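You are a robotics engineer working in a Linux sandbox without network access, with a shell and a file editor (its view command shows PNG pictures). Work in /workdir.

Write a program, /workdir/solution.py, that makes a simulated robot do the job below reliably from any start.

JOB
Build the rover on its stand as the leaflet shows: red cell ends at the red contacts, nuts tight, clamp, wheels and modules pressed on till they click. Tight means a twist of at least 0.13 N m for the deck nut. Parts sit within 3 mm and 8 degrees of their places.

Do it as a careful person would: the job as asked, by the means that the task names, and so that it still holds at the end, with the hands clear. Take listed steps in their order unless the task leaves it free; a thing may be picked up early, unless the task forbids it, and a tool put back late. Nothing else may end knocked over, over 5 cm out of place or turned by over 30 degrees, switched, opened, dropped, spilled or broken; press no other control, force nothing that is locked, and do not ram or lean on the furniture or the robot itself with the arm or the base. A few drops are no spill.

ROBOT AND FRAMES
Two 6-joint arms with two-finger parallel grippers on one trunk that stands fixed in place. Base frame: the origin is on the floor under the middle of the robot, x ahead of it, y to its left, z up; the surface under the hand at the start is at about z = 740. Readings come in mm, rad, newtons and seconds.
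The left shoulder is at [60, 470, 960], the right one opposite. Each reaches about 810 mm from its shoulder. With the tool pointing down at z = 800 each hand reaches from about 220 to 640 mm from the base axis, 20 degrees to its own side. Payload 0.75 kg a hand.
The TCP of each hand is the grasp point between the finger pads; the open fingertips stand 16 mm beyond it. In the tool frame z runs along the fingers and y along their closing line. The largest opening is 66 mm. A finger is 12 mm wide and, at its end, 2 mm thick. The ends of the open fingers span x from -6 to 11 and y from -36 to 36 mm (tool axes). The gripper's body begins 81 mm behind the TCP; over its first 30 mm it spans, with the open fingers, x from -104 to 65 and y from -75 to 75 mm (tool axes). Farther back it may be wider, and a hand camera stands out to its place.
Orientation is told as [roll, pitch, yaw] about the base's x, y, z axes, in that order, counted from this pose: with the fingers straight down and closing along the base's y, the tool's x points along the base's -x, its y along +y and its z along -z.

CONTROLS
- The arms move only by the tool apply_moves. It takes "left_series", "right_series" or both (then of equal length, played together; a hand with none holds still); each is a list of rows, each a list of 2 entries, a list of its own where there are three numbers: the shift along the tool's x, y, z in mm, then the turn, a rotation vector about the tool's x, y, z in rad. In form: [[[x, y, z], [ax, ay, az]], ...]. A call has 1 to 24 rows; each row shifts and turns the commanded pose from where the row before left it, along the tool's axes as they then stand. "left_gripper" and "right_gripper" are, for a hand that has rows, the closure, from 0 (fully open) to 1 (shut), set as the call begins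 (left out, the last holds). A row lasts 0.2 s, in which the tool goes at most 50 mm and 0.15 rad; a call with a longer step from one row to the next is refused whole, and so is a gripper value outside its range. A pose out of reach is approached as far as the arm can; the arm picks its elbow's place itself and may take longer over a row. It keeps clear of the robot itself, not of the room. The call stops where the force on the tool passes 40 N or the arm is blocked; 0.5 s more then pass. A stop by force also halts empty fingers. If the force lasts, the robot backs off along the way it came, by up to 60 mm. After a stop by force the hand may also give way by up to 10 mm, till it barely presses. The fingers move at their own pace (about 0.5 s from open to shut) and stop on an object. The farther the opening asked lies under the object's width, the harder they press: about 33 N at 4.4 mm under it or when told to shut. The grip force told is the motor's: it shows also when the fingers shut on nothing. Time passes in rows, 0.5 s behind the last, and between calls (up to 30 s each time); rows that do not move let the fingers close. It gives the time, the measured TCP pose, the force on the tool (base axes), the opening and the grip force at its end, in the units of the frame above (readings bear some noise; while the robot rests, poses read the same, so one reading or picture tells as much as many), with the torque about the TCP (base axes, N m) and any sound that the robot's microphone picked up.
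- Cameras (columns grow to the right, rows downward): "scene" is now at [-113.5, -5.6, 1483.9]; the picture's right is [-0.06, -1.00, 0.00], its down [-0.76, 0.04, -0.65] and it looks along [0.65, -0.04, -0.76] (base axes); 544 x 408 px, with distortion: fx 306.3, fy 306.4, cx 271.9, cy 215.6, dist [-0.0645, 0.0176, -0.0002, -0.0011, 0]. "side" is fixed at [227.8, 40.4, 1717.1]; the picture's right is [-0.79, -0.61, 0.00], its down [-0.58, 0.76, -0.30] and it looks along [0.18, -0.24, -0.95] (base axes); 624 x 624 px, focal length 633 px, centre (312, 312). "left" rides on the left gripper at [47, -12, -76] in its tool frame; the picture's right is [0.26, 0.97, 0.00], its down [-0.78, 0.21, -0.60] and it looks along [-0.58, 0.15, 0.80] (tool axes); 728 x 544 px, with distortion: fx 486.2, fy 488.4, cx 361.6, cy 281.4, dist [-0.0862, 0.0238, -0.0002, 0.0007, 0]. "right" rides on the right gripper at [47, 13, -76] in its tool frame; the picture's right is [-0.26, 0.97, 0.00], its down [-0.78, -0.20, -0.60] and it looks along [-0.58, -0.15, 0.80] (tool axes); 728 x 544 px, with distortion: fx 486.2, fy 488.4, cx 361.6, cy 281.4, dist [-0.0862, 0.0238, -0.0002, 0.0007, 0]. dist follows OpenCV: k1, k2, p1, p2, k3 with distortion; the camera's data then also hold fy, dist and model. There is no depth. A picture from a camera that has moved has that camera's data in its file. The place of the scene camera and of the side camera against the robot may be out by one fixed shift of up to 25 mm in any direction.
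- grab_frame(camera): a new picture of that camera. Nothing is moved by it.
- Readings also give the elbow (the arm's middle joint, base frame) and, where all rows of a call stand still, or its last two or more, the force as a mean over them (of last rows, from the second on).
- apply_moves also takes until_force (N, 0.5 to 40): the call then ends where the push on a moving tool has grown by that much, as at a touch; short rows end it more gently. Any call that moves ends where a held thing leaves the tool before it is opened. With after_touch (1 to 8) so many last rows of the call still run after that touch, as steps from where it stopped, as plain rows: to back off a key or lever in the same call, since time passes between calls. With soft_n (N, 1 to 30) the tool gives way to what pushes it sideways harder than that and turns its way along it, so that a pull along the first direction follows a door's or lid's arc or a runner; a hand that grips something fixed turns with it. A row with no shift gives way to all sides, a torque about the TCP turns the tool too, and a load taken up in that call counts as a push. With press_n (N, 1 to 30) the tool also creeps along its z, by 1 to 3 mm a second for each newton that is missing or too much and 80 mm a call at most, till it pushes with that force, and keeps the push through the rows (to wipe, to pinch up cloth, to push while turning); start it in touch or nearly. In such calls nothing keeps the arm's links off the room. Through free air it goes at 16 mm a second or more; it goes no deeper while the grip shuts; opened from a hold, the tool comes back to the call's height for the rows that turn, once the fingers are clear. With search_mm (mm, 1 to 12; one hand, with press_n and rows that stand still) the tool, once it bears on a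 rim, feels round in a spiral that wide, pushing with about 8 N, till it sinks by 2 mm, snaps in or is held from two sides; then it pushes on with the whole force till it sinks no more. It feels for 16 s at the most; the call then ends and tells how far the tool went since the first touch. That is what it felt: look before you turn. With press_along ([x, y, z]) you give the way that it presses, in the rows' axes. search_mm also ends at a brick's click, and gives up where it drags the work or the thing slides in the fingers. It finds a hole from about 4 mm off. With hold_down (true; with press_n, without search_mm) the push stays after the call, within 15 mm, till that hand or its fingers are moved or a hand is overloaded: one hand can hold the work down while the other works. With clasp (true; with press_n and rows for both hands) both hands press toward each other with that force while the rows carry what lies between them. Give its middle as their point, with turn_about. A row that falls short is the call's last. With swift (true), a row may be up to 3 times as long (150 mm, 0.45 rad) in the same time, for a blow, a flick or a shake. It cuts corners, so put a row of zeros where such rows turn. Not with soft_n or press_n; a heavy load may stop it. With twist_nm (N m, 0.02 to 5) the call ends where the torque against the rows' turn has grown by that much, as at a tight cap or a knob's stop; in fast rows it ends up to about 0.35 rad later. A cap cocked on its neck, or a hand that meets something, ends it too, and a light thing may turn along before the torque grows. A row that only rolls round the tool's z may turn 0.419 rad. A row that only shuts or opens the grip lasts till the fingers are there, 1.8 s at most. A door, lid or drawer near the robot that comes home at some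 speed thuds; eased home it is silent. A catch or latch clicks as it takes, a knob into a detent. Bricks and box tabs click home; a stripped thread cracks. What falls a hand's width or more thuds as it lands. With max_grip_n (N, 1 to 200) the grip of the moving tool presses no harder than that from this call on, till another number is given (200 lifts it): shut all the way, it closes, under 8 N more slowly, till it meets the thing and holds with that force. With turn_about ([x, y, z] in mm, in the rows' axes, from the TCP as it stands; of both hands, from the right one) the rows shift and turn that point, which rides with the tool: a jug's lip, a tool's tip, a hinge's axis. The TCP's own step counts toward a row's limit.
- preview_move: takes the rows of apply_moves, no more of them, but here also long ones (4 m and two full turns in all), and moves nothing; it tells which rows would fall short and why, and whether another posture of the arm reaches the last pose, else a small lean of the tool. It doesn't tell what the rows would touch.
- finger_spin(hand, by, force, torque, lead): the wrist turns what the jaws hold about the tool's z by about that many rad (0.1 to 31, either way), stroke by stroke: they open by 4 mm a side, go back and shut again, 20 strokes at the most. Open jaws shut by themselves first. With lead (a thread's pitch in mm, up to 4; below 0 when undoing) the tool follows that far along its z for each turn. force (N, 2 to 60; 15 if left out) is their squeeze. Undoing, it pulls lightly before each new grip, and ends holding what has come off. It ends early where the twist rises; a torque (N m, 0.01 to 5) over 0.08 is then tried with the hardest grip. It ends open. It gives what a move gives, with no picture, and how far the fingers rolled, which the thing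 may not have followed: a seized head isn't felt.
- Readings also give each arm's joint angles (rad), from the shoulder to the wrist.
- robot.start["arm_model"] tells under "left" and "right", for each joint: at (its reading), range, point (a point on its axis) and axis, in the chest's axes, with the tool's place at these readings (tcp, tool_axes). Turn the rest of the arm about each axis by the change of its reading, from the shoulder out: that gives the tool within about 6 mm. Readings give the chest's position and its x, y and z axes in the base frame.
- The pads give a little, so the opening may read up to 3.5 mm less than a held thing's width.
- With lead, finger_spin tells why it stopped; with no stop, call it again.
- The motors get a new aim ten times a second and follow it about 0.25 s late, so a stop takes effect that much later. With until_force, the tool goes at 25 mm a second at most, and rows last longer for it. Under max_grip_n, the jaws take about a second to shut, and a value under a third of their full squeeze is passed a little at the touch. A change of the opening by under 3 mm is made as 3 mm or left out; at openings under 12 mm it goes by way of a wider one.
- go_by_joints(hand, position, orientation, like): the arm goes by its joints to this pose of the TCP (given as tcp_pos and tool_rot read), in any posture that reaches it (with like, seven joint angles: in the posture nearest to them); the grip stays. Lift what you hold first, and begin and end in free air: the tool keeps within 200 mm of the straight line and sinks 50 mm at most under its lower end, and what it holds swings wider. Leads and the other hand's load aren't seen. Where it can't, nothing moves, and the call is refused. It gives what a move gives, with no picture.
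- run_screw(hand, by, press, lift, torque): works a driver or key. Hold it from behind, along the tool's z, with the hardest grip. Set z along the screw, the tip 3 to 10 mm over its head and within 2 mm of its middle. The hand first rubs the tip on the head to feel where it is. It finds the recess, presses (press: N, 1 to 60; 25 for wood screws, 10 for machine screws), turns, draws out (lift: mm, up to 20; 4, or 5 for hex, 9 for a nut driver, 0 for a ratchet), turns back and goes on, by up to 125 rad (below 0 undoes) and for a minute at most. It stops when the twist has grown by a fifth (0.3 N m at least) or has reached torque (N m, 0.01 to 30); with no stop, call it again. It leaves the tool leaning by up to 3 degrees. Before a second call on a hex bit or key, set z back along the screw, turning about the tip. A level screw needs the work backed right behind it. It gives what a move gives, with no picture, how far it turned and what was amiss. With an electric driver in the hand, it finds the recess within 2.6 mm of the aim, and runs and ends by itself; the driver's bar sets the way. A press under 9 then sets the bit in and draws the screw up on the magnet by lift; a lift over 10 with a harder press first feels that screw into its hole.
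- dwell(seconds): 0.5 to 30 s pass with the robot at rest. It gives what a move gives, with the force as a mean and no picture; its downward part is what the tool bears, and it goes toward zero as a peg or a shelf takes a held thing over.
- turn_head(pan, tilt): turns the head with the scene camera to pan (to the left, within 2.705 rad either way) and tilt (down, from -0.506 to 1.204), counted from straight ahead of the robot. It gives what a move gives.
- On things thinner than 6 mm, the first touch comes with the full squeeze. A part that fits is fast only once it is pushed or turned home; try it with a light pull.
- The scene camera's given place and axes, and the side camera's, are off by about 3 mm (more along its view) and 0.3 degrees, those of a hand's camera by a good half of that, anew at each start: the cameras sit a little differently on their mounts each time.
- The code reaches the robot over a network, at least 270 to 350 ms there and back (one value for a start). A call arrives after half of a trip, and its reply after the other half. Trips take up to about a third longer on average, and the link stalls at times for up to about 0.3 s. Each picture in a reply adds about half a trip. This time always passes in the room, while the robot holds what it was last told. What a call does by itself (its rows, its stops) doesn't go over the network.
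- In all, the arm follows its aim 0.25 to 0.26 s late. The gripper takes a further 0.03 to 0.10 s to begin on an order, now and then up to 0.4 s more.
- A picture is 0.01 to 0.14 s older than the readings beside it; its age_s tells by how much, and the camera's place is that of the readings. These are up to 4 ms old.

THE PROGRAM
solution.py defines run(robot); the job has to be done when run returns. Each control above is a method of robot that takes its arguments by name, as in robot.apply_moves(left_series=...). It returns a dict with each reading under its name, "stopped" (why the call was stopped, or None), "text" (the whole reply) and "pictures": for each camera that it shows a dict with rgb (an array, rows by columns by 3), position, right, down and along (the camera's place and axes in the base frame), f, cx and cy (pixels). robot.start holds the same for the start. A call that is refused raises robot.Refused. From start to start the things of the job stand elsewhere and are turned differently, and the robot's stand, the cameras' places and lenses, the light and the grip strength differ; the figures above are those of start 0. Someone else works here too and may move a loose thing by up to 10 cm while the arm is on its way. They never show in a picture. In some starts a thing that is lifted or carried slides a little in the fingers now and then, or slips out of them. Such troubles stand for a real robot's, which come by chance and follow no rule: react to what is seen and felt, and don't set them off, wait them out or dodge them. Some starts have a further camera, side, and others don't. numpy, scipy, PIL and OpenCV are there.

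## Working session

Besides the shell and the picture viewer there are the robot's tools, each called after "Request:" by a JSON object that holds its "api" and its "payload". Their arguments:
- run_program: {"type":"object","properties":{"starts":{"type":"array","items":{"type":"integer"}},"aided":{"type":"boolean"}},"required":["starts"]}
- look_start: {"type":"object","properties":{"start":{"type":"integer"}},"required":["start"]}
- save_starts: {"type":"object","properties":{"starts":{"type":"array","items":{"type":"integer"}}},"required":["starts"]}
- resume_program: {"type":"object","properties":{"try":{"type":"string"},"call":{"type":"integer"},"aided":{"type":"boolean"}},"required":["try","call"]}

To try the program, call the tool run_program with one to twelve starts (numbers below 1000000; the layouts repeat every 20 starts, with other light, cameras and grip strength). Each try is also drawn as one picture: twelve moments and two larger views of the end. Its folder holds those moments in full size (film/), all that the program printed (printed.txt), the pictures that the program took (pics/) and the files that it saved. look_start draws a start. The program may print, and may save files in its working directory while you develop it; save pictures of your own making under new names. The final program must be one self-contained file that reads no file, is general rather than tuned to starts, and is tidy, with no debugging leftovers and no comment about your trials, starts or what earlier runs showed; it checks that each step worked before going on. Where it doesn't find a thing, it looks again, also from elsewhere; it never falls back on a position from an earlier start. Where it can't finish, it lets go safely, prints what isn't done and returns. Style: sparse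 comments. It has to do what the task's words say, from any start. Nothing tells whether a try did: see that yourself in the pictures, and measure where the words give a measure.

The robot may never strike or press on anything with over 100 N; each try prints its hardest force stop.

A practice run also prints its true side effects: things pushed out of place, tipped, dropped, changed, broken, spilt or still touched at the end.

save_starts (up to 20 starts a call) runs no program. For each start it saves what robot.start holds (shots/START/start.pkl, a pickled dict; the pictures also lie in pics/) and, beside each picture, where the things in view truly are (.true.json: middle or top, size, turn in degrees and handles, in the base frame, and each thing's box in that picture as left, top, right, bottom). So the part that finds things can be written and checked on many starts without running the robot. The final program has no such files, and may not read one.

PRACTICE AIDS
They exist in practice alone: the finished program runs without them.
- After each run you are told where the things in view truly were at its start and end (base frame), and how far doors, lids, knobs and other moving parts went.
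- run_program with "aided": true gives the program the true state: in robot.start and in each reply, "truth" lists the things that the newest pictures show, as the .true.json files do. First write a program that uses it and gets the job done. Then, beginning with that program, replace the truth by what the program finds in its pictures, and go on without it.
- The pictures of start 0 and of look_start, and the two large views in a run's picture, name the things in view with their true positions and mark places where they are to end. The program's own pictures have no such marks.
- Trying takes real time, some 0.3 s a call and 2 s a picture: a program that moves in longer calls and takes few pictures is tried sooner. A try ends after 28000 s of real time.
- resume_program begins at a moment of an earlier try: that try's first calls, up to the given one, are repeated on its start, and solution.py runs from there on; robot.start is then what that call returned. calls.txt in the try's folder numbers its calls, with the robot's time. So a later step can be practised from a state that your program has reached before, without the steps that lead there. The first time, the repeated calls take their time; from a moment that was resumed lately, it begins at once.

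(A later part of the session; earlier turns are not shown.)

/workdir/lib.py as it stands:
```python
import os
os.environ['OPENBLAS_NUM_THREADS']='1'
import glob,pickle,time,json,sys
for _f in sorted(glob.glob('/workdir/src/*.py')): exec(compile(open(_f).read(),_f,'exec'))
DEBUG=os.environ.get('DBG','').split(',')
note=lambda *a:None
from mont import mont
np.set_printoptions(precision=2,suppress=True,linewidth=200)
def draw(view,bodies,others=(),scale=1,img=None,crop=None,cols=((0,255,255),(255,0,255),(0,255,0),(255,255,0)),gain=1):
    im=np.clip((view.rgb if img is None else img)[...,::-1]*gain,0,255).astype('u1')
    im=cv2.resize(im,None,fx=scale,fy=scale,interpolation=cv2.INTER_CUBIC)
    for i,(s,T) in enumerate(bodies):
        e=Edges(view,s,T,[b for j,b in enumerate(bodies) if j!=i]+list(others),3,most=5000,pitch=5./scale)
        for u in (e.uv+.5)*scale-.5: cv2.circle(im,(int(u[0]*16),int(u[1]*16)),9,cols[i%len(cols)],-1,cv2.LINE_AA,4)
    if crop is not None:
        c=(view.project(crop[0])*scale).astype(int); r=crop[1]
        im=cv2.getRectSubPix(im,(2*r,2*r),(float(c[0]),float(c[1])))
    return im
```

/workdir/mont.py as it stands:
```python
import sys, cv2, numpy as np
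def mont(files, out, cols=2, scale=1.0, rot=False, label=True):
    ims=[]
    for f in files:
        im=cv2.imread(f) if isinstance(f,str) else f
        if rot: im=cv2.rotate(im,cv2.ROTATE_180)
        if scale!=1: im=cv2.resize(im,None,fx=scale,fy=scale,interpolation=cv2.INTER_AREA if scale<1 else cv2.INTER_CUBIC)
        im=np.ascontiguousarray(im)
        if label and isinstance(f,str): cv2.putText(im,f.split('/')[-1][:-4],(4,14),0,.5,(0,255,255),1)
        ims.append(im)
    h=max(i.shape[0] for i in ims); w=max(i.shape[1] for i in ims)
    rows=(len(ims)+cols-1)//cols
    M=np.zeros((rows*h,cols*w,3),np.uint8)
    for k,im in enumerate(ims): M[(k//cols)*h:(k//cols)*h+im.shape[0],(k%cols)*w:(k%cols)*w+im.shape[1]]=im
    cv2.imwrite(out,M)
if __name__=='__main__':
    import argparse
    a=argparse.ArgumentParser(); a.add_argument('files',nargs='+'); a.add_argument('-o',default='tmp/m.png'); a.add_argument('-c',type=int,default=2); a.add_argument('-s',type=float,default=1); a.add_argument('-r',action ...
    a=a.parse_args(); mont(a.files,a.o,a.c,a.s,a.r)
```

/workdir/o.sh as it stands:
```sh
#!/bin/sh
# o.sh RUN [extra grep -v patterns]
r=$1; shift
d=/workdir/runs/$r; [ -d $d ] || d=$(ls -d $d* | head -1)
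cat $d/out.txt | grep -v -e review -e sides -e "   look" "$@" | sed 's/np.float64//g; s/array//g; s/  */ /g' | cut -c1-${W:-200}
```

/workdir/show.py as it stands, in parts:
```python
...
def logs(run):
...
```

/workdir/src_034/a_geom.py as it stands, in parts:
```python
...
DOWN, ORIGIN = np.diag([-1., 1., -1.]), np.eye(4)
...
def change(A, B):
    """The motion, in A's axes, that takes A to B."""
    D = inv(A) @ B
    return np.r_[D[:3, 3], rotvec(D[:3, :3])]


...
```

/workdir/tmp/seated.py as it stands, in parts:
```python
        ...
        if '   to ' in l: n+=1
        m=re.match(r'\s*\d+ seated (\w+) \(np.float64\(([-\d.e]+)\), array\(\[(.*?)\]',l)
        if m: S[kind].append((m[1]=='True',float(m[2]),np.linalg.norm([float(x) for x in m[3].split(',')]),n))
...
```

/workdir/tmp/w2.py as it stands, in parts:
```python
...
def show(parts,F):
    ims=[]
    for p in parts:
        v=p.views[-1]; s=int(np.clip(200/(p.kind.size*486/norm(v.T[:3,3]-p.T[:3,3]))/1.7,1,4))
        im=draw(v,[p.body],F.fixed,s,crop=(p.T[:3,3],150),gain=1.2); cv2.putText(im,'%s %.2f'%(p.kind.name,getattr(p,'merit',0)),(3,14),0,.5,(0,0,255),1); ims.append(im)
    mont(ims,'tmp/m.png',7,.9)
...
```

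```bash
cd /workdir && for r in runs/035_start* runs/034_start*; do echo == $r; grep -n -e "seated" -e "plan nut" -e "stroke plan" -e "DONE" -e TROUBLE -e inspect $r/out.txt | sed 's/np.float64//g; s/array//g; s/  */ /g' | awk '/DONE deck/{f=1} /DONE controller/{f=0} f' | grep -v "plan nut" | grep -e seated -e TROUBLE -e "DONE nut" | cut -d: -f2- | cut -c1-110 | sed 's/seated False//' ; done | head -230
```

```text
== runs/035_start300
578  ((-0.5818683415332089), ([-0.56, 0.32, 0. ])) [-3.1 -1.4 3.4]
682 DONE nut
716  ((-0.9186219583270088), ([-0.42, 0.08, 0. ])) [1.2 0.8 1.3]
847 DONE nut
872  ((-0.1287354183811118), ([0.12, 0.31, 0. ])) [-0.5 -0.6 0.6]
988 DONE nut
1016  ((0.6583590059003654), ([0.15, 0.21, 0. ])) [-3.9 -5.1 1.7]
1117 DONE nut
1173 seated True ((-0.36235206685665844), ([-0.82, 0.01, 0. ])) [ 1.4 -0.1 -0.6]
== runs/035_start303
558  ((-1.1256979284927837), ([-0.06, -0.33, 0. ])) [-3.8 -5.3 1. ]
669 DONE nut
694  ((-0.8773073542363932), ([-0.03, -0.08, 0. ])) [-3.7 1.5 0.4]
828 DONE nut
856  ((-1.307712084821489), ([-0.25, -0.84, 0. ])) [1.7 1.9 4.2]
953 DONE nut
978  ((-0.2917472477123084), ([-0.09, -0.05, 0. ])) [-1.5 -2.5 0.4]
1077 DONE nut
1107 seated True ((-0.30018430114419203), ([-0.6 , 0.05, 0. ])) [0.2 0. 6.1]
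== runs/035_start304
613  ((2.257878480388257), ([ 1.52, -1.47, 0. ])) [-2. -0.8 -0.4]
616  ((0.9824973362406695), ([ 2.56, -0.9 , 0. ])) [1. 0.2 3.2]
625  ((1.1254706840181683), ([ 1.18, -1.94, 0. ])) [3. 4.8 2.1]
628  ((1.0499946944290883), ([ 1.41, -1.91, 0. ])) [2.9 3.8 4.2]
636  ((-0.3239266803238223), ([-0.06, 0.28, 0. ])) [-3.3 -1.5 3.4]
749 DONE nut
777  ((1.156657810976057), ([3.57, 0.34, 0. ])) [ 0. 0.5 -1.1]
782  ((1.135883937937379), ([4.92, 0.33, 0. ])) [-0.2 1. -0.7]
793  ((1.3793955929074713), ([4.21, 1.65, 0. ])) [-0.2 0.2 0.9]
796  ((1.1485892200720116), ([5.08, 1.74, 0. ])) [3.1 3.3 4.9]
803  ((1.043711825406774), ([2.29, 0.02, 0. ])) [-1.5 -1.6 3. ]
807  ((0.8603266293562513), ([ 2.46, -0.57, 0. ])) [-3.3 -1.6 4.8]
815  ((-0.294062937902666), ([-0.12, 0.05, 0. ])) [2.6 0.9 4.3]
954 DONE nut
979  ((1.020185900421069), ([0.85, 0.8 , 0. ])) [ 0. 0.2 -0.1]
1087 DONE nut
1111  ((0.13518182171797832), ([ 0.13, -0.09, 0. ])) [3.1 2.3 4.8]
1140 TROUBLE the fingers came off the nut 
1229 TROUBLE the nut was not where it should be 
1249 TROUBLE the nut was not where it should be 
1307  ((-0.6850547383160119), ([-0.34, -0.77, 0. ])) [-1. 2.6 2.8]
1419 DONE nut
1483 seated True ((0.0310555338114753), ([-1.42, 1.43, 0. ])) [1.3 1.9 7.1]
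== runs/035_start305
518  ((0.12021784363528809), ([0.02, 0.85, 0. ])) [-4.9 -3.4 -3.2]
654 DONE nut
680  ((-1.031710566809906), ([0.22, 0.45, 0. ])) [-3.2 -2.8 1.9]
890 DONE nut
919  ((-0.6872818607571389), ([0.08, 0.34, 0. ])) [ 0.3 -0.6 0.6]
1061 DONE nut
1091  ((-1.2365184247640997), ([-0.45, 0.15, 0. ])) [ 0.2 -0.2 2.9]
1203 DONE nut
1261 seated True ((-0.19544900125013243), ([1.59, 0.13, 0. ])) [3.2 4.5 3.2]
== runs/035_start306
585  ((-0.1539114153288068), ([0.41, 0.44, 0. ])) [-3.7 -2.7 0.9]
702 DONE nut
725  ((-0.3787439863438635), ([-0.1, 0.2, 0. ])) [-7.2 -5.2 3.2]
837 DONE nut
862  ((-0.9177941676569645), ([-0.05, -0.34, 0. ])) [ 1.8 0.1 -1. ]
977 DONE nut
1003  ((0.4372442351837691), ([-0.07, -0.06, 0. ])) [-4.3 -5.3 0.8]
1114 DONE nut
1167 seated True ((0.023442176948812232), ([-0.12, -0.58, 0. ])) [4.1 4.1 3.5]
== runs/035_start307
522  ((-0.13956213748323876), ([-1.66, 1.51, 0. ])) [-3.3 -3.8 0.2]
527  ((-1.1163622036443712), ([-1.71, 1.63, 0. ])) [-2.3 -0.2 2.3]
533  ((0.36774006032815976), ([ 0.74, -1.04, 0. ])) [ 3.5 2.6 -1.1]
544 TROUBLE the nut was not where it should be 
569  ((0.9354986841964461), ([ 0.88, -0.1 , 0. ])) [-4.3 -3.7 0.9]
672 TROUBLE the nut was not where it should be 
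701  ((-0.6476507599714978), ([-0.19, -0.49, 0. ])) [-0.4 -0.4 2.3]
808 DONE nut
836  ((-0.3364642489046048), ([-0.17, 0.3 , 0. ])) [-6.5 -6.5 4.5]
972 DONE nut
1073 TROUBLE the nut was not where it should be 
1171 TROUBLE the nut was not where it should be 
1268 TROUBLE the nut was not where it should be 
1279 TROUBLE the nut was not where it should be 
1365 TROUBLE the nut was not where it should be 
1465 TROUBLE the nut was not where it should be 
1475 TROUBLE the nut was not where it should be 
1578 TROUBLE the nut was not where it should be 
1676 TROUBLE the nut was not where it should be 
1774 TROUBLE the nut was not where it should be 
1874 TROUBLE the nut was not where it should be 
1889 TROUBLE the nut was not where it should be 
== runs/035_start308
543  ((0.18227549159587397), ([0.3 , 0.23, 0. ])) [-1.4 -3.6 0.4]
670 DONE nut
700  ((-0.9562907359343882), ([-0.51, -0.11, 0. ])) [-0.5 0.5 1.1]
844 DONE nut
868  ((0.33203854028049307), ([0.1 , 0.08, 0. ])) [1.1 1.6 1.5]
966 DONE nut
989  ((0.21647505432517278), ([ 0.55, -0.15, 0. ])) [0.8 0.9 0.2]
1109 DONE nut
1164 seated True ((-0.02271444271814005), ([0.84, 0.78, 0. ])) [0. 0.6 2.7]
== runs/035_start310
691  ((-0.4327746571264868), ([-0.47, -0.93, 0. ])) [-1.2 -0.7 0.9]
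775 DONE nut
802  ((-0.47909753942647626), ([-0.05, -0.34, 0. ])) [-5.1 -3.5 1.5]
895 DONE nut
921  ((-0.07102493449777114), ([-0.24, 0.36, 0. ])) [-4.7 -7.3 4.7]
1035 DONE nut
1061  ((-1.5533558229006417), ([-0.22, -0.21, 0. ])) [1.5 2.4 2.9]
1170 DONE nut
1195 seated True ((0.10124375652090833), ([ 1.17, -0.03, 0. ])) [-4.6 2.5 2.5]
== runs/035_start313
801  ((-1.3863609300251056), ([ 0.08, -0.34, 0. ])) [-1.2 -0.1 4.3]
924 DONE nut
954  ((-0.34272555467846644), ([ 0.33, -1.02, 0. ])) [-1.7 -1.1 -2.6]
1106 DONE nut
1132  ((-0.21842066123035409), ([-0.01, -0.27, 0. ])) [1.2 0.6 4.1]
1256 DONE nut
1283  ((-1.3461966052849732), ([-0.19, -0.55, 0. ])) [0.6 0.2 3.5]
1384 DONE nut
1415  ((1.2566325538944625), ([ 0.1 , -0.23, 0. ])) [ 4.1 -3.2 1.2]
1425  ((1.1306364175286632), ([ 0.29, -0.29, 0. ])) [ 4.3 -3.1 3. ]
1448 seated True ((-0.8645172577607241), ([ 0.06, -0.79, 0. ])) [0.1 0.5 3.7]
== runs/035_start314
680  ((-0.44697787415441326), ([-0.07, 0.12, 0. ])) [ 0.3 -2.4 0.4]
791 DONE nut
824  ((-0.4536508303727942), ([0.29, 0.03, 0. ])) [-1. -0.6 -1. ]
953 DONE nut
978  ((-0.5065420144844381), ([-0.29, 0.07, 0. ])) [ 0.1 1. -0.5]
1158 DONE nut
1185  ((-0.517683465686261), ([-0.03, 0.31, 0. ])) [-2.1 -5.8 1.9]
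1286 DONE nut
1323 seated True ((-0.1618024206746611), ([0.75, 0.5 , 0. ])) [ 1.8 -2.7 4. ]
== runs/035_start315
498  ((-1.2296329146812894), ([-0.59, 0.75, 0. ])) [-8.4 -7.4 4.8]
604 DONE nut
630  ((0.3559264921431975), ([ 0.14, -0.06, 0. ])) [0.1 0.7 0. ]
737 DONE nut
764  ((0.0007312730620867569), ([-0.06, 0.08, 0. ])) [-1.8 -1.2 4.3]
791 TROUBLE the fingers came off the nut 
887 TROUBLE the nut was not where it should be 
917  ((0.3422301575302811), ([-0.39, -0.11, 0. ])) [-5.2 -3.4 2.5]
1020 DONE nut
1029 TROUBLE the nut was not where it should be 
1054  ((-0.514051162361497), ([ 0.07, -0.19, 0. ])) [ 0.1 -0.2 3.7]
1163 DONE nut
1197 seated True ((-0.02402321821066522), ([1.66, 0.74, 0. ])) [ 2.1 -3.2 4.5]
== runs/035_start319
== runs/034_start201
543  ((-0.149214111385632), ([-0.99, 1.01, 0. ])) [0.8 0.6 0. ]
741 DONE nut
770  ((0.863504983224118), ([-0.59, -0.08, 0. ])) [ 0.5 0.4 -1.7]
926 DONE nut
953  ((0.2188877563668825), ([0.36, 0.41, 0. ])) [-0.1 0.8 -2. ]
1056 DONE nut
1086  ((-0.7820169111614632), ([0.03, 0.65, 0. ])) [-0.2 0.6 -1.7]
1202 DONE nut
1230 seated True ((0.2598600182440549), ([ 1.3 , -0.76, 0. ])) [-0.7 0.8 6.3]
1232 TROUBLE stopped in row 4 (left hand): the held thing left the tool; the commanded pose is now the measure
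1250 seated True ((0.2493288137450591), ([ 1.23, -0.42, 0. ])) [ 0.6 1. -1.8]
== runs/034_start202
764  ((-1.1485641378892808), ([-0.18, 0.32, 0. ])) [0. 0.8 3.7]
883 DONE nut
907  ((-0.09629199068950811), ([ 0.28, -0.67, 0. ])) [ 0. -0.7 0.7]
1020 DONE nut
1044  ((-0.9505881718131803), ([ 0.26, -0.39, 0. ])) [-1.6 -1.1 -0.4]
1143 DONE nut
1167  ((-0.28159174015323174), ([-0.03, -0.74, 0. ])) [-2.2 -2.8 -3.1]
1290 DONE nut
1346 seated True ((0.7548526187513289), ([1.01, 0.52, 0. ])) [-0.4 0. 3.6]
== runs/034_start203
== runs/034_start205
488  ((-0.22171290738393168), ([-0.11, 0.03, 0. ])) [ 3.3 2.2 -0.7]
591 DONE nut
619  ((1.513194121693246), ([3.45, 0.79, 0. ])) [ 2.9 2.8 -0.5]
728 TROUBLE the nut was not where it should be
756  ((-0.2221566414824565), ([0.07, 0.46, 0. ])) [-0.6 -0.3 -1. ]
881 DONE nut
908  ((-1.4840358390183752), ([-0.09, 0.5 , 0. ])) [ 0.5 -1.6 -2.3]
1015 DONE nut
1105 TROUBLE no nut is to be seen
1190 TROUBLE no nut is to be seen
1277 TROUBLE no nut is to be seen
1367 TROUBLE no nut is to be seen
1454 TROUBLE no nut is to be seen
1536 TROUBLE no nut is to be seen
1617 TROUBLE no nut is to be seen
1699 TROUBLE no nut is to be seen
1784 TROUBLE no nut is to be seen
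1867 TROUBLE no nut is to be seen
1953 TROUBLE no nut is to be seen
2040 TROUBLE no nut is to be seen
== runs/034_start209
473  ((-0.0667671526680067), ([0.09, 0.62, 0. ])) [ 1.1 0.8 -0.4]
598 DONE nut
625  ((-0.8360538143000156), ([-0.13, -0.28, 0. ])) [-1.9 0.4 -2. ]
733 DONE nut
750 TROUBLE the right arm has not got where it was sent
769 TROUBLE the nut lay otherwise
796  ((-0.30463625717740683), ([0.34, 0.15, 0. ])) [-0.2 -0.1 0.4]
889 DONE nut
914  ((0.5741583943190136), ([0.21, 0.6 , 0. ])) [-1.9 -2.1 0.2]
1010 DONE nut
1061 seated True ((0.08491996015225567), ([ 0.99, -0.89, 0. ])) [4.9 3.1 6.3]
== runs/034_start210
662  ((-0.4875199967857782), ([0.23, 0.68, 0. ])) [-0.8 -0.5 2.3]
772 DONE nut
800  ((0.2680571808245702), ([0.08, 0.04, 0. ])) [ 0.3 0.8 -1.2]
888 DONE nut
916  ((0.2622136494399854), ([-0.24, -0.36, 0. ])) [-2.2 -1.7 -0.7]
1022 DONE nut
1049  ((2.1296368890262016), ([0.82, 0.38, 0. ])) [-1.9 -1.4 -0.1]
1054  ((4.105431308060986), ([0.98, 2.23, 0. ])) [-0.9 -1.2 0.9]
1064  ((4.054939490817702), ([2.21, 3.2 , 0. ])) [ 1.5 2.4 -0.2]
1067  ((-0.35519443434354514), ([-0.02, 0.02, 0. ])) [-2.8 -3.4 -2.5]
1177 DONE nut
1209 seated True ((-0.3969040008973792), ([-1.35, -0.45, 0. ])) [0.4 0.5 4.1]
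== runs/034_start211
511  ((0.7094371703189921), ([-0.12, -0.17, 0. ])) [ 0.1 0.4 -0.7]
642 DONE nut
669  ((-0.39517287596311235), ([0.43, 0.19, 0. ])) [-0.4 0.5 -1.4]
828 DONE nut
854  ((-0.6977673040492505), ([ 0.2 , -0.19, 0. ])) [1.8 2.6 1.3]
956 DONE nut
986  ((-0.4927699830369363), ([-0.78, -0.63, 0. ])) [2.6 6. 2.8]
1097 DONE nut
1128 seated True ((-0.14235740339085368), ([-0.23, 0.13, 0. ])) [ 2.3 -3.1 4.3]
== runs/034_start212
563  ((-0.06705863191717754), ([0.02, 0.09, 0. ])) [ 0.9 1.6 -0.7]
611 TROUBLE the fingers came off the nut
723 DONE nut
753  ((-1.0194347113377944), ([-0.04, 0.19, 0. ])) [-1.1 -1.1 -0.5]
1026 DONE nut
1051  ((-1.2623858197739253), ([0.45, 0.67, 0. ])) [1.1 0.9 1.3]
```

```bash
cd /workdir && W=150 ./o.sh 035_start304 | awk '$1>=1095 && $1<=1260' | head -70; echo; W=150 ./o.sh 035_start315 | awk '$1>=750 && $1<=1035' | head -150
```

```text
1098 at grasp [-0.55 0.08 -0.1 0. 0.02 -0.01] [ 1.2 -0.2 1.2]
1099 width 20.6 21.8
1102 mark 9 0.02 [ 0.01 0.11 -0. ]
1102 load 74 0.44 0.53 [-0.37 -0.03 0.42 0.07 1.99 0.03] [-1.18 -0.07 1.96 0.19 -6.76 0.06]
1104 to 8.0 0.0 9.58 [1.32 0.45 0. ] [ 3.9 3.9 -0.6]
1105 mark 0 0.00 [0. 0. 0.]
1105 load 73 0.45 0.52 [-0.4 -0.04 0.42 0.11 1.32 0.04] [-1.11 -0.08 1.8 0.58 1.73 0.2 ]
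1106 to 5.5 0.0 4.25 [ 0.59 -0.03 0. ] [ 4.3 3.2 -0.5]
1107 to 3.2 0.0 2.87 [ 0.97 -0.07 0. ] [ 3.7 2.8 -1.5]
1108 to 1.0 0.0 -0.23 [-0.01 -0.43 0. ] [4.4 3.2 5. ]
1109 to -0.3 0.0 -0.39 [-0.03 -0.32 0. ] [1.4 0.7 7.6]
1111 mark 0 0.00 [0. 0. 0.]
1111 load 73 0.48 0.54 [-0.37 0.04 0.39 0.14 2.38 0.05] [ -0.99 -0.05 1.58 0.8 -16.41 0.26]
1111 seated False ((0.13518182171797832), ([ 0.13, -0.09, 0. ])) [3.1 2.3 4.8]
1115 inspect (71, (0.61), ([-0.02, -0.06, 0.01, -0.26, -0.08, -0. ])) (71, (0.62), ([-0.01, -0.02, 0.15, 7.93, -5.94, -0.05]))
1115 stroke plan right 52 [ 0. 0. -1.]
1121 gauge 214 0.58 [-0.03 -0.07 0.25]
1131 stroke 51 8 [2.9 1.94 1.32] twist -0.008 w 21.4 [4.5 4.9 1.8]
1139 stroke 51 8 [ 2.16 1.1 -0.14] twist 0.014 w 0.0 [ 2.1 2.2 -0.2]
1140 TROUBLE the fingers came off the nut 
1142 stroke plan right 52 [ 0. 0. -1.]
1149 gauge 214 0.04 [ 0.35 -0.55 0.96]
1150 inspect (107, (0.03), ([-0.03, -0.2 , 0.01, 0.03, -0.07, -0. ])) (108, (0.08), ([-2.2 , 2.46, 1.72, 26.77, -4.24, 0.08]))
1152 inspect (95, (0.04), ([-0.12, 0.51, 0.02, -0.29, -0.12, -0. ])) (95, (0.08), ([-0.17, 1.59, -0.15, 6.22, -5.31, 0.01]))
1154 inspect (93, (0.0), ([-0.04, -0. , 0. , -0. , -0.03, 0. ])) (92, (0.07), ([ 0.29, 3.11, -0.18, -5.08, 8.5 , 0. ]))
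1229 TROUBLE the nut was not where it should be 
1232 mark 28 0.52 [-0. -0.08 -0. ]
1232 plan nut
1249 TROUBLE the nut was not where it should be 
1251 mark 24 0.46 [ 0.05 0.06 -0. ]
1251 plan nut right False ((12.25570177585352), 1) 0.0 [ 0.44 -0.44 -0.78] [ 0.59 0.49 -0.64] [-121. 120. 10.88] [-12.17 0. -9.37]

751 at grasp [ 1.09 -1.59 -0.9 0. 0. 0.01] [-2.4 -0.9 0.6]
752 width 20.5 21.8
756 mark 33 0.39 [ 0.11 0. -0. ]
756 load 83 0.58 0.58 [-0.57 0.21 -0.35 -0.3 -1.02 -0.05] [-0.55 0.22 -0.45 -1.28 -2.48 -0.22]
758 to 8.0 0.0 8.01 [0.26 0.43 0. ] [-1.9 -1.5 1. ]
759 mark 0 0.00 [0. 0. 0.]
759 load 83 0.60 0.60 [-0.53 0.2 -0.35 -0.34 -1.53 -0.06] [-0.51 0.2 -0.43 -1.53 -7.32 -0.26]
760 to 5.5 0.0 6.60 [0.55 0.97 0. ] [0.1 0.6 2.1]
761 to 3.2 0.0 3.25 [0.02 0.03 0. ] [0.8 0.9 2. ]
762 to 1.0 0.0 1.33 [-0.93 0.22 0. ] [0.2 0.5 2.3]
763 to -0.3 0.0 -0.30 [-0.65 -0.01 0. ] [-1.8 -1.2 4.3]
764 mark 0 0.00 [0. 0. 0.]
764 load 83 0.53 0.57 [-0.69 0.15 -0.33 -0.34 6.11 -0.06] [-0.65 0.21 -0.57 -0.76 48.22 -0.13]
764 seated False ((0.0007312730620867569), ([-0.06, 0.08, 0. ])) [-1.8 -1.2 4.3]
768 inspect (91, (0.59), ([ 0.1 , -0.09, -0.08, 1.19, 3.29, 0. ])) (93, (0.68), ([ 0.18, -0.16, -0.69, 18.38, 46.33, 0.03]))
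768 stroke plan right 52 [ 0. 0. -1.]
774 gauge 214 0.47 [-0.1 0.04 0.32]
782 stroke 51 8 [3.47 1.84 2.52] twist 0.027 w 20.9 [2.1 2.5 3.4]
790 stroke 51 8 [-2.32 4.79 -0.2 ] twist 0.008 w 12.9 [1.3 4.8 1.8]
791 TROUBLE the fingers came off the nut 
793 stroke plan right 52 [ 0. 0. -1.]
800 gauge 215 0.06 [-0.15 2.12 1.79]
801 inspect (107, (0.05), ([-0.14, -0.21, 0.02, 0.66, -0.04, 0. ])) (108, (0.08), ([-1.42, -1.24, 1.39, 18.13, -2.09, -0.07]))
803 inspect (96, (0.02), ([ 0.09, 0.17, -0.01, -0.17, 0.11, 0. ])) (95, (0.07), ([ 3.09, 0.72, -1.4 , 0.83, -1.81, -0. ]))
805 inspect (93, (0.09), ([ 0.07, -0.01, -0. , -0.53, 0.3 , 0. ])) (93, (0.11), ([ 1. , 2.01, -0.34, 23.9 , -2.49, -0.05]))
887 TROUBLE the nut was not where it should be 
891 mark 18 0.49 [ 0.07 0.06 -0. ]
891 plan nut right True ((3.514557057306832), 0) 0.0 [-0.38 0.16 -0.91] [-0.75 0.43 -0.5 ] [-72.95 -42.67 73.9 ] [-14.64 0. 6.64]
901 at grasp [-0.11 0.54 0.6 -0.01 -0.01 0. ] [1.2 1.3 0.2]
902 width 20.5 21.8
906 mark 0 0.00 [0. 0. 0.]
906 load 80 0.40 0.56 [-0.68 0.34 -0.2 -0.21 -3.35 -0.38] [ -0.13 0.24 0.42 -1.05 -140.19 -1.91]
908 to 8.0 0.0 10.23 [0.55 0.49 0. ] [1. 0.8 0.4]
909 mark 0 0.00 [0. 0. 0.]
909 load 79 0.40 0.57 [-0.66 0.33 -0.15 -0.27 -4.04 -0.47] [ -0.89 0.04 2.11 -0.45 -118.53 -0.75]
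910 to 5.5 0.0 8.80 [0.56 0.66 0. ] [-1.5 -0.4 2.1]
911 to 3.2 0.0 5.74 [0.2 0.54 0. ] [-1. -0.9 1.1]
912 to 1.0 0.0 2.50 [0.06 0.64 0. ] [ 0.3 -0.2 0.9]
913 to -0.3 0.0 1.18 [-0.05 -0.11 0. ] [-2.4 -1.4 2.8]
914 to -0.8 0.0 1.18 [-0.05 -0.11 0. ] [-3.9 -2.4 3.4]
915 to -0.3 0.7 1.12 [-0.1 -0.12 0. ] [-1.6 -1.9 2.2]
916 to -0.4 1.4 0.61 [-0.13 -0.07 0. ] [-5.2 -3.4 2.5]
917 mark 0 0.00 [0. 0. 0.]
917 load 80 0.32 0.54 [-0.3 0.22 -0.09 -0.27 -6.21 -0.47] [ -0.41 -0. 1.91 -0.78 -127.39 -1.55]
917 seated False ((0.3422301575302811), ([-0.39, -0.11, 0. ])) [-5.2 -3.4 2.5]
921 inspect (110, (0.52), ([ 0.39, 0.11, 0.12, 0.26, 7.62, -0. ])) (109, (0.59), ([-0.11, 0.06, 0.66, 0.09, 38.9 , -0.25]))
921 stroke plan right 52 [ 0. 0. -1.]
927 gauge 214 0.48 [-0.04 -0.05 0.37]
934 stroke 51 8 [-1.02 0.46 0.03] twist 0.027 w 20.9 [-0.3 1.2 3.7]
943 stroke 51 8 [-1.2 0.09 -0.55] twist 0.008 w 20.9 [1.1 1. 1.5]
951 stroke 51 8 [-0.86 0.83 0.35] twist 0.055 w 20.9 [0.5 1.1 4.1]
961 stroke 51 8 [-0.84 0.52 0.93] twist 0.008 w 20.9 [0.5 2.2 2.4]
968 stroke 51 8 [-0.92 0.67 0.03] twist 0.008 w 20.9 [1.8 2.6 3. ]
976 stroke 51 8 [-0.91 0.64 0.81] twist 0.038 w 21.3 [-0.1 1.5 0.5]
982 stroke 29 8 [-0.66 0.25 1.62] twist 0.090 w 21.3 [ 0.7 0. -1.5]
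989 stroke 4 23 [0.47 0.01 0.98] twist 0.150 w 20.5 [-1.4 -0.7 -0.4]
992 stroke 4 23 [-2.21 0.05 0.19] twist 0.180 w 20.9 [-1.1 -0.8 0. ]
995 stroke 4 23 [-0.55 0.6 1.98] twist 0.231 w 20.9 [-0.2 -1.3 0.7]
999 stroke 4 23 [-2.68 -0.06 0.18] twist 0.239 w 20.9 [-1.3 -0.9 0.1]
1003 stroke 4 23 [-1.81 0.29 0.61] twist 0.248 w 20.9 [-0.5 -0.8 -2.2]
1006 stroke 4 23 [-2.37 0.07 0.86] twist 0.231 w 20.9 [-2.6 -3.2 -3. ]
1009 stroke 4 23 [-1.66 0.18 0.19] twist 0.290 w 20.9 [-1.2 -0.6 -1.3]
1012 stroke 4 23 [-1.38 0.33 1.05] twist 0.190 w 20.9 [-2.4 -3.3 -0.7]
1020 gauge 214 0.42 [ 0.02 -0.26 0.63]
1020 DONE nut
1020 == saved 14 call 1020 real 1671 cpu 129
1023 mark 24 0.40 [ 0.63 0.25 -0. ]
1023 plan nut right True ((0.3079883780858179), 0) 0.0 [-0.14 0.29 -0.95] [-0.09 0.33 -0.94] [-72.55 45.35 73.9 ] [ 6.52 0. 10.27]
1029 TROUBLE the nut was not where it should be 
1031 mark 30 0.46 [-0.02 -0.12 -0. ]
1031 plan nut right True ((0.45267631161013383), 0) 0.0 [ 0.24 -0.24 -0.94] [-0.09 0.33 -0.94] [-72.56 45.07 73.9 ] [ 6.52 0. 10.27]
```

```bash
cd /workdir && cat tmp/t2.py tmp/t3.py tmp/q4.py; cat > tmp/n1.py <<'EOF'
from lib import *
import show
L=show.logs('035_start304')
r=L[1115]
for t in r['truth']: print(t)
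EOF
./py tmp/n1.py | cut -c1-260; ls runs/035_start304; grep -n "" runs/035_start304/calls.txt | sed -n 1120,1142p | cut -c1-200
```

```text
from show import *
import sys
NAME={'spacer':'spacer','nut':'nut','cell':'cell','wheel':'wheel','motor':'motor','clamp':'clamp','deck':'deck'}
first=True
for d in sorted(glob.glob('/workdir/runs/%s*'%sys.argv[1])):
    run=d.split('/')[-1]; L=logs(run); prev=None; out=[]; n=0
    # M origin in base frame from early truth
    for c,r in L.items():
        if first and r['truth']: print(sorted({t['name'] for t in r['truth']})); first=False
        ld=r['load']
        if ld and r['truth'] and ld[0] in NAME:
            tr=[t for t in r['truth'] if NAME[ld[0]] in t['name'] and not (ld[0]=='deck' and ('spacer' in t['name'] or 'nut' in t['name'])) and not (ld[0]=='motor' and 'clamp' in t['name'])]
            if not tr: continue
            p=apply(inv(r['base']),ld[1][:3,3]); t=min(tr,key=lambda t:norm(np.array(t['centre'])-p))
            dz=t['centre'][2]-748-ld[1][2,3]
            if prev!=ld[0]: n+=1; base={'nut':-2,'deck':10}.get(ld[0],0)
            if abs(dz-base)>2.5 and (prev!=ld[0] or abs(dz-last)>1.5): out.append('%d:%s%s %.1f t%s'%(c,'' if prev!=ld[0] else '+',ld[0],dz-base,t.get('tilt')))
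            last=dz
        prev=ld and ld[0]
    print(run,n,' | '.join(out)[:420])
from show import *
import sys,re
for d in sorted(glob.glob('/workdir/runs/%s*'%sys.argv[1])):
    run=d.split('/')[-1]; L=logs(run); G=[];plan=None
    for l in open(d+'/out.txt'):
        w=l.split()
        if len(w)>2 and w[1]=='stroke' and w[2]=='plan': plan=(w[3][0],np.arccos(min(1,-float(re.findall(r'-?\d+\.\d*',l)[-1]))))
        if len(w)>2 and w[1]=='gauge': G.append((int(w[0]),plan))
    S={}
    for c,plan in G:
        r=L[c]; p=apply(inv(r['base']),r['tool'][:3,3]); tr=[t for t in r['truth'] if 'nut' in t['name']]
        if not tr: continue
        t=min(tr,key=lambda t:norm((np.array(t['centre'])-p)[:2])); k=(r['tool'][0,3]>0,r['tool'][1,3]>0)
        S.setdefault(k,[]).append((plan,t['yaw'],t['centre'][2]))
    out=[]
    for k,v in S.items():
        out.append('%s%.1f z%d>%s: '%(*v[0][0],v[0][2],v[-1][2])+','.join('%.2f'%(.46*wrap(np.radians(v[0][1]-y)-38.2,PI)) for _,y,_ in v[1:5]))
    if out: print(run[4:],' | '.join(out))
from lib import *
import show,sys
run=sys.argv[1]; L=show.logs(run); last=None
for c,r in L.items():
    n=[(T[:3,3].round().tolist(),round(T[2,2],2)) for k,T,s in r['parts'] if k==sys.argv[2] and not s]
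    if n!=last: print(c,n)
    last=n
{'name': 'gear motor', 'centre': [489.0, -91.0, 783.0], 'size': [22.0, 60.0, 38.0], 'yaw': 90.0, 'tilt': 92, 'foot_top_z': [771.0, 794.0]}
{'name': 'rover cell', 'centre': [440.0, -139.0, 781.0], 'size': [18.0, 18.0, 65.0], 'yaw': 179.0, 'tilt': 90, 'foot_top_z': [769.0, 793.0]}
{'name': 'gear motor', 'centre': [488.0, -190.0, 783.0], 'size': [22.0, 60.0, 38.0], 'yaw': 89.0, 'tilt': 92, 'foot_top_z': [771.0, 794.0]}
{'name': 'rover cell', 'centre': [404.0, -139.0, 781.0], 'size': [18.0, 18.0, 65.0], 'yaw': -1.0, 'tilt': 90, 'foot_top_z': [769.0, 793.0]}
{'name': 'deck spacer', 'centre': [535.0, -107.0, 789.0], 'size': [13.0, 13.0, 34.0], 'yaw': -93.0, 'tilt': 0, 'foot_top_z': [772.0, 806.0]}
{'name': 'deck spacer', 'centre': [389.0, -95.0, 789.0], 'size': [13.0, 13.0, 34.0], 'yaw': 99.0, 'tilt': 0, 'foot_top_z': [772.0, 806.0]}
{'name': 'deck spacer', 'centre': [534.0, -174.0, 789.0], 'size': [13.0, 13.0, 34.0], 'yaw': -81.0, 'tilt': 0, 'foot_top_z': [772.0, 806.0]}
{'name': 'deck spacer', 'centre': [388.0, -183.0, 789.0], 'size': [13.0, 13.0, 34.0], 'yaw': 151.0, 'tilt': 0, 'foot_top_z': [772.0, 806.0]}
{'name': 'rover deck', 'centre': [461.0, -140.0, 818.0], 'size': [110.0, 166.0, 24.0], 'yaw': -91.0, 'tilt': 0, 'foot_top_z': [806.0, 830.0]}
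{'name': 'rover wheel', 'centre': [506.0, -75.0, 783.0], 'size': [51.0, 51.0, 16.0], 'yaw': 101.0, 'tilt': 92, 'foot_top_z': [757.0, 809.0]}
{'name': 'rover wheel', 'centre': [504.0, -206.0, 783.0], 'size': [51.0, 51.0, 16.0], 'yaw': 97.0, 'tilt': 92, 'foot_top_z': [757.0, 809.0]}
{'name': 'motor clamp', 'centre': [505.0, -140.0, 799.0], 'size': [98.0, 14.0, 10.0], 'yaw': -91.0, 'tilt': 0, 'foot_top_z': [794.0, 804.0]}
{'name': 'deck nut', 'centre': [533.0, -175.0, 815.0], 'size': [22.0, 22.0, 13.0], 'yaw': 54.0, 'tilt': 0, 'foot_top_z': [808.0, 821.0]}
{'name': 'deck nut', 'centre': [388.0, -95.0, 820.0], 'size': [22.0, 22.0, 13.0], 'yaw': 67.0, 'tilt': 0, 'foot_top_z': [813.0, 826.0]}
{'name': 'deck nut', 'centre': [534.0, -107.0, 815.0], 'size': [22.0, 22.0, 13.0], 'yaw': 138.0, 'tilt': 0, 'foot_top_z': [808.0, 821.0]}
{'name': 'deck nut', 'centre': [387.0, -183.0, 815.0], 'size': [22.0, 22.0, 13.0], 'yaw': 79.0, 'tilt': 0, 'foot_top_z': [808.0, 821.0]}
calls.txt
film
film.png
out.txt
pics
printed.txt
solution.py
state_0.pkl
state_1.pkl
state_10.pkl
state_11.pkl
state_12.pkl
state_13.pkl
state_14.pkl
state_15.pkl
state_16.pkl
state_17.pkl
state_18.pkl
state_19.pkl
state_2.pkl
state_3.pkl
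state_4.pkl
state_5.pkl
state_6.pkl
state_7.pkl
state_8.pkl
state_9.pkl
state_s.pkl
views.log
1120:1120 2201.1 s apply_moves
1121:1121 2201.5 s grab_frame
1122:1122 2203.0 s apply_moves
1123:1123 2204.7 s apply_moves
1124:1124 2206.0 s apply_moves
1125:1125 2207.0 s apply_moves
1126:1126 2208.1 s apply_moves
1127:1127 2209.4 s apply_moves
1128:1128 2210.4 s apply_moves
1129:1129 2216.7 s apply_moves
1130:1130 2222.4 s apply_moves
1131:1131 2224.9 s apply_moves
1132:1132 2230.8 s apply_moves
1133:1133 2236.4 s apply_moves
1134:1134 2238.4 s apply_moves
1135:1135 2239.9 s apply_moves
1136:1136 2241.2 s apply_moves
1137:1137 2248.3 s apply_moves
1138:1138 2253.9 s apply_moves
1139:1139 2256.3 s apply_moves
1140:1140 2258.0 s apply_moves
1141:1141 2259.7 s apply_moves
1142:1142 2261.3 s apply_moves
```

```bash
cd /workdir && cat src/c_vision.py | sed -n 95,236p; ./py show.py 035_start307 500 546 561 -z 5 -r 70 -n -a 73 -34 63 -c 2
```

```text
        self.uv = view.pixel(X)
        slope = np.stack([view.pixel(X + .01 * axis) - self.uv for axis in to_camera[:3, :3].T], -1) / .01
        tangent = unit(np.einsum('nij,nj->ni', slope, along[keep]))
        self.normal = np.c_[-tangent[:, 1], tangent[:, 0]]
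        self.normal *= np.sign(np.einsum('ni,nij,nj->n', self.normal, slope, side[keep] @ T[:3, :3]))[:, None]
        coarse = np.maximum(1, self.FINEST * view.focal[0] / X[:, 2:])
        pull = np.einsum('ni,nij->nj', self.normal / coarse, slope)
        self.normal *= coarse
        self.J = np.c_[pull, np.cross(self.points, pull)]
        self._search(view, tangent, thin, reach)

    def _search(self, view, tangent, thin, reach):
        s = np.arange(-reach - 4, reach + 5)
        across = self.uv[:, None] + s[:, None] * self.normal[:, None]
        rgb = sum(sample(view.rgb, across + k * tangent[:, None]) for k in (-1.5, 0, 1.5)) / 3
        tone = tones(rgb)

        def filtered(v):
            rise = v[:, 4:-2] - v[:, 2:-4] + .5 * (v[:, 5:-1] - v[:, 1:-5])
            return np.where(thin[:, None, None], 2 * v[:, 3:-3] - v[:, 6:] - v[:, :-6], rise)
        seen, plain = filtered(tone), filtered(rgb)
        size = norm(self.expect)[:, None]
        match = (seen * self.expect[:, None]).sum(2) / size
        mid = match[:, 1:-1]
        alike = np.maximum(mid, 0) / (norm(seen[:, 1:-1]) + 1e-6)
        merit = alike ** 2 * mid ** 2 / (mid ** 2 + (.04 + .15 * np.minimum(size, 1)) ** 2)
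        merit *= (mid >= match[:, :-2]) & (mid > match[:, 2:]) & view.shows(across[:, 4:-4])
        best = np.argsort(-merit, 1)[:, :self.KEPT]
        self.merit = np.take_along_axis(merit, best, 1)
        rows = np.arange(len(best))[:, None]
        a, b, c = ((plain[rows, best + k] * plain[rows, best + 1]).sum(2) for k in range(3))
        self.offset = best - reach + np.clip((a - c) / np.minimum(2 * (a - 2 * b + c), -1e-6), -.9, .9)


class Fit:
    """Pose of a shape that agrees best with the pictures, starting from T with covariance cov (its own axes).

    The edge points together count for no more than `worth` independent ones.
    """
    NOISE = 1.6

    def __init__(self, shape, T, cov, views, others=(), tries=1200, most=900, worth=1e4):
        self.T, start = T, T
        stiff = np.linalg.inv(cov)
        self.info, self.count, self.score, self.share = np.zeros((6, 6)), 0, 0., 0.
        for first in (True, False, False):
            sets = [Edges(v, shape, self.T, others, 5, most) for v in views]
            J = np.vstack([e.J for e in sets])
            if len(J) < 8:
                return
            reach = int(np.clip(2.5 * np.sqrt(np.percentile(((J @ cov) * J).sum(1), 70)), 5, 36))
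            if first and reach > 5:
                sets = [Edges(v, shape, self.T, others, reach, most) for v in views]
            offset, merit = np.vstack([e.offset for e in sets]), np.vstack([e.merit for e in sets])
            before, excess = change(start, self.T), max(1, len(J) / worth)
            seeds = self._seeds(J, offset, merit, cov, reach, tries) if first else [np.zeros(6)]
            results = [self._settle(J, offset, merit, stiff * excess, before, d, first) for d in seeds]
            self.score, d, weight = max(results, key=lambda r: r[0])
            self.T = self.T @ step(d)
            self.info = J.T @ (J * weight[:, None]) / self.NOISE ** 2 / max(excess, len(J) / 120)
            self.count, self.share = len(J), weight.mean()
            if not first and np.percentile(np.abs(J @ d), 90) < 1:
                break

    @staticmethod
    def _seeds(J, offset, merit, cov, reach, tries):
        few = np.linspace(0, len(J) - 1, min(len(J), 300)).astype(int)
        grid = np.arange(-reach - 1, reach + 2)
        table = (merit[few, :, None] * np.exp(-.5 * ((grid - offset[few, :, None]) / (1 + reach / 10)) ** 2)).max(1)
        table[:, [0, -1]] = 0
        z = np.random.default_rng(0).normal(size=(tries, 6)) * np.linspace(0, 1.3, tries)[:, None] ** .3
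        d = z @ np.linalg.cholesky(cov).T
        moved = J[few] @ d.T
        score = np.take_along_axis(table, np.clip(moved.round().astype(int) + reach + 1, 0, len(grid) - 1), 1).sum(0)
        seeds = [np.zeros(6)]
        for _ in range(7):
            k = score.argmax()
            seeds.append(d[k])
            score[np.abs(moved - moved[:, k:k + 1]).mean(0) < 1 + reach / 12] = -1
        return seeds

    def _settle(self, J, offset, merit, stiff, before, d, wide):
        for width in (3.5, 2.8, 2.2, 1.7, 1.3, 1., 1.) if wide else (1.5, 1.2, 1., .9, .9):
            miss = offset - (J @ d)[:, None]
            like = merit / (1 + (miss / width) ** 2 / 2) ** 2
            pick = like.argmax(1)[:, None]
            weight, aim = np.take_along_axis(like, pick, 1)[:, 0], np.take_along_axis(offset, pick, 1)[:, 0]
            w = weight / (self.NOISE * width) ** 2
            d = np.linalg.solve(J.T @ (J * w[:, None]) + stiff, J.T @ (w * aim) - stiff @ before)
        return weight.sum() - (d + before) @ stiff @ (d + before) * .5, d, weight


def misfit(seen, expected, hue=.06, darker=.36, brighter=.2):
    """How badly tones agree with the expected ones."""
    d = seen - expected
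    off = (d[..., 1] ** 2 + d[..., 2] ** 2) / (hue + .2 * norm(expected[..., 1:])) ** 2
    return np.log1p((off + (d[..., 0] / np.where(d[..., 0] < 0, darker, brighter)) ** 2) / 2)


def unlikeness(seen, rgb, white):
    """Misfit of tones with a colour that may be paled by glare, or mirror the light if it is bright."""
    rgb = np.asarray(rgb, np.float32)
    plain, pale, mirror = (misfit(seen, tones(np.minimum(c, white)))
                           for c in (rgb, rgb + 34, rgb * np.where(rgb[..., :1] > 150, 2.3, .7)))
    return np.minimum(np.minimum(plain, 2.5), .15 + np.minimum(pale, mirror))


def skin(shape, T, eye, n=16):
    """Points of a placed shape that an eye sees, their colours, and the area that each stands for."""
    R = swing(EZ, T[:3, 3] - eye)
    X = (apply(T, shape.hull) - eye) @ R
    flat = X[:, :2] / np.maximum(X[:, 2:], 1)
    low, size = flat.min(0), np.ptp(flat, axis=0)
    grid = (np.indices((n, n)).reshape(2, -1).T + .5) / n * size + low
    rays = unit(np.c_[grid, np.ones(n * n)]) @ R.T
    scene = Scene([(shape, T)])
    reach, which, normal = scene.cast(eye, rays)
    met = which >= 0
    return ((eye + rays * reach[:, None])[met], shaded(scene, which, normal)[met],
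            size.prod() * (norm(T[:3, 3] - eye) / n) ** 2)


def rough_fit(shape, cov, view):
    """Where near the origin the grey, green and blue of a large shape agree best with a picture."""
    P, expected, _ = skin(shape, np.eye(4), view.T[:3, 3] * [1, 1, 0] + [0, 0, 2000], 130)
    rng, seen, expected = np.random.default_rng(0), tones(view.rgb), tones(expected)
    chance = norm(view.project(P) - view.middle) < 1.2 * norm(view.middle)
    chances = [(norm(expected - tones(colour)) < .05) * (chance + .01) for colour in (GREY, GREEN, BLUE)]
    keep = np.concatenate([rng.choice(len(P), count, p=p / p.sum()) for p, count in zip(chances, (300, 200, 150))])
    P, expected, stiff, middle = P[keep], expected[keep], np.linalg.inv(cov), np.zeros(6)
    for count in [3000] + [400] * 10:
        d = rng.multivariate_normal(middle, cov, count)
        uv = view.project(P @ Rotation.from_rotvec(d[:, 3:]).as_matrix().transpose(0, 2, 1) + d[:, None, :3])
        tone, shown = sample(seen, uv), view.shows(uv)
        white = ((tone - expected) * shown[..., None]).sum(1, keepdims=True) / (shown.sum(1)[:, None, None] + 1)
        merit = .8 - misfit(tone - white, expected, .12, .5, .3)
        score = (merit * shown).sum(1) - ((d @ stiff) * d).sum(1)
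        best = d[np.argsort(-score)[:20]]
        middle, cov = best[:5].mean(0), .15 * cov + 1.2 * np.cov(best.T)
    return step(middle), score.max() / len(P)
```

View /workdir/tmp/m.png

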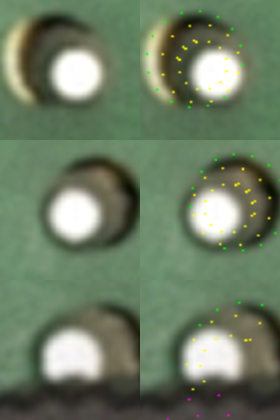

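```bash
cd /workdir && ./py show.py 035_start307 500 514 546 561 -z 10 -r 200 -a 73 -34 65 -c 4; cat > tmp/n2.py <<'EOF'
from lib import *
import show
L=show.logs('035_start307')
for c in (495,500,514,517,522,527,529,533,537,540,546,561,564,569,573):
    r=L[c]; d=[t for t in r['truth'] if t['name']=='rover deck']
    s=[t['centre'] for t in r['truth'] if t['name']=='deck spacer']
    n=[t['centre']+[t['tilt']] for t in r['truth'] if t['name']=='deck nut']
    print(c,change(ORIGIN,r['chassis'])*[1,1,1,1e3,1e3,1e3],[(t['centre'],t['yaw']) for t in d],s,n)
EOF
./py tmp/n2.py
```

```text
495 [ 0.12  0.45  0.    0.   -0.   -2.58] [([410.0, -39.0, 818.0], -90.0)] [[485.0, -6.0, 789.0], [338.0, -83.0, 789.0], [485.0, -73.0, 789.0], [339.0, 5.0, 789.0]] [[380.0, -278.0, 754.0, 0], [380.0, -342.0, 754.0, 0], [292.0, -247.0, 754.0, 0], [314.0, -300.0, 754.0, 0]]
500 [-0.67  1.15  0.   -0.   -0.   -3.02] [([410.0, -39.0, 818.0], -90.0)] [[485.0, -6.0, 789.0], [338.0, -83.0, 789.0], [485.0, -73.0, 789.0], [339.0, 5.0, 789.0]] [[380.0, -278.0, 754.0, 0], [380.0, -342.0, 754.0, 0], [292.0, -247.0, 754.0, 0], [314.0, -300.0, 754.0, 0]]
514 [-0.66  1.04  0.   -0.    0.   -2.6 ] [([410.0, -39.0, 818.0], -90.0)] [[485.0, -6.0, 789.0], [338.0, -83.0, 789.0], [485.0, -73.0, 789.0], [339.0, 5.0, 789.0]] [[473.0, -76.0, 841.0, 0], [380.0, -342.0, 754.0, 0], [292.0, -247.0, 754.0, 0], [314.0, -300.0, 754.0, 0]]
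517 [-0.66  1.18  0.   -0.    0.   -2.89] [([410.0, -39.0, 818.0], -90.0)] [[485.0, -6.0, 789.0], [338.0, -83.0, 789.0], [485.0, -73.0, 789.0], [339.0, 5.0, 789.0]] [[484.0, -73.0, 830.0, 0], [380.0, -342.0, 754.0, 0], [292.0, -247.0, 754.0, 0], [314.0, -300.0, 754.0, 0]]
522 [ 0.9  -0.22  0.    0.   -0.   -5.22] [([412.0, -40.0, 818.0], -90.0)] [[485.0, -6.0, 789.0], [338.0, -83.0, 789.0], [485.0, -74.0, 789.0], [339.0, 5.0, 789.0]] [[484.0, -74.0, 821.0, 0], [380.0, -342.0, 754.0, 0], [292.0, -247.0, 754.0, 0], [314.0, -300.0, 754.0, 0]]
527 [ 0.85 -0.57  0.    0.   -0.   -5.99] [([412.0, -40.0, 818.0], -90.0)] [[485.0, -7.0, 789.0], [338.0, -83.0, 789.0], [485.0, -75.0, 789.0], [339.0, 5.0, 789.0]] [[484.0, -74.0, 820.0, 0], [380.0, -342.0, 754.0, 0], [292.0, -247.0, 754.0, 0], [314.0, -300.0, 754.0, 0]]
529 [ 1.19 -0.39  0.    0.   -0.   -6.43] [([412.0, -40.0, 818.0], -90.0)] [[485.0, -7.0, 789.0], [338.0, -83.0, 789.0], [485.0, -75.0, 789.0], [339.0, 5.0, 789.0]] [[484.0, -75.0, 822.0, 1], [380.0, -342.0, 754.0, 0], [292.0, -247.0, 754.0, 0], [314.0, -300.0, 754.0, 0]]
533 [ 1.01 -0.4   0.    0.   -0.   -6.38] [([412.0, -40.0, 818.0], -90.0)] [[485.0, -7.0, 789.0], [338.0, -83.0, 789.0], [485.0, -75.0, 789.0], [339.0, 5.0, 789.0]] [[487.0, -77.0, 821.0, 1], [380.0, -342.0, 754.0, 0], [292.0, -247.0, 754.0, 0], [314.0, -300.0, 754.0, 0]]
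537 [ 1.04 -0.65  0.    0.   -0.   -5.68] [([412.0, -40.0, 818.0], -90.0)] [[485.0, -7.0, 789.0], [338.0, -83.0, 789.0], [485.0, -75.0, 789.0], [339.0, 5.0, 789.0]] [[536.0, -58.0, 754.0, 0], [380.0, -342.0, 754.0, 0], [292.0, -247.0, 754.0, 0], [314.0, -300.0, 754.0, 0]]
540 [ 1.03 -0.59  0.    0.   -0.   -6.12] [([412.0, -40.0, 818.0], -90.0)] [[485.0, -7.0, 789.0], [338.0, -83.0, 789.0], [485.0, -75.0, 789.0], [339.0, 5.0, 789.0]] [[536.0, -58.0, 754.0, 0], [380.0, -342.0, 754.0, 0], [292.0, -247.0, 754.0, 0], [314.0, -300.0, 754.0, 0]]
546 [ 1.03 -0.75  0.    0.   -0.   -6.35] [([412.0, -40.0, 818.0], -90.0)] [[485.0, -7.0, 789.0], [338.0, -83.0, 789.0], [485.0, -75.0, 789.0], [339.0, 5.0, 789.0]] [[536.0, -58.0, 754.0, 0], [380.0, -342.0, 754.0, 0], [292.0, -247.0, 754.0, 0], [314.0, -300.0, 754.0, 0]]
561 [ 1.1  -0.86  0.    0.   -0.   -5.34] [([412.0, -40.0, 818.0], -90.0)] [[485.0, -7.0, 789.0], [338.0, -83.0, 789.0], [485.0, -75.0, 789.0], [339.0, 5.0, 789.0]] [[536.0, -58.0, 754.0, 0], [380.0, -342.0, 754.0, 0], [483.0, -86.0, 842.0, 0], [314.0, -300.0, 754.0, 0]]
564 [ 1.13 -0.73  0.    0.   -0.   -5.56] [([412.0, -40.0, 818.0], -90.0)] [[485.0, -7.0, 789.0], [338.0, -83.0, 789.0], [485.0, -75.0, 789.0], [339.0, 5.0, 789.0]] [[536.0, -58.0, 754.0, 0], [380.0, -342.0, 754.0, 0], [485.0, -76.0, 828.0, 0], [314.0, -300.0, 754.0, 0]]
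569 [ 1.07 -0.75  0.    0.   -0.   -5.92] [([412.0, -40.0, 818.0], -90.0)] [[485.0, -7.0, 789.0], [338.0, -83.0, 789.0], [485.0, -75.0, 789.0], [339.0, 5.0, 789.0]] [[536.0, -58.0, 754.0, 0], [380.0, -342.0, 754.0, 0], [487.0, -75.0, 821.0, 1], [314.0, -300.0, 754.0, 0]]
573 [ 0.71 -0.86  0.    0.   -0.   -6.59] [([412.0, -40.0, 818.0], -90.0)] [[485.0, -7.0, 789.0], [338.0, -83.0, 789.0], [485.0, -75.0, 789.0], [339.0, 5.0, 789.0]] [[536.0, -58.0, 754.0, 0], [380.0, -342.0, 754.0, 0], [505.0, -79.0, 754.0, 180], [314.0, -300.0, 754.0, 0]]
```

View /workdir/tmp/m.png

```text
The path /workdir/tmp/m.png does not exist. Please provide a valid path.
```

```bash
cd /workdir && ./py show.py 035_start307 500 514 546 561 -z 10 -r 200 -a 73 -34 65 -c 4; ls -la tmp/m.png
```

```text
-rw-r--r-- 1 agent agent 447885 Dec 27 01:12 tmp/m.png
```

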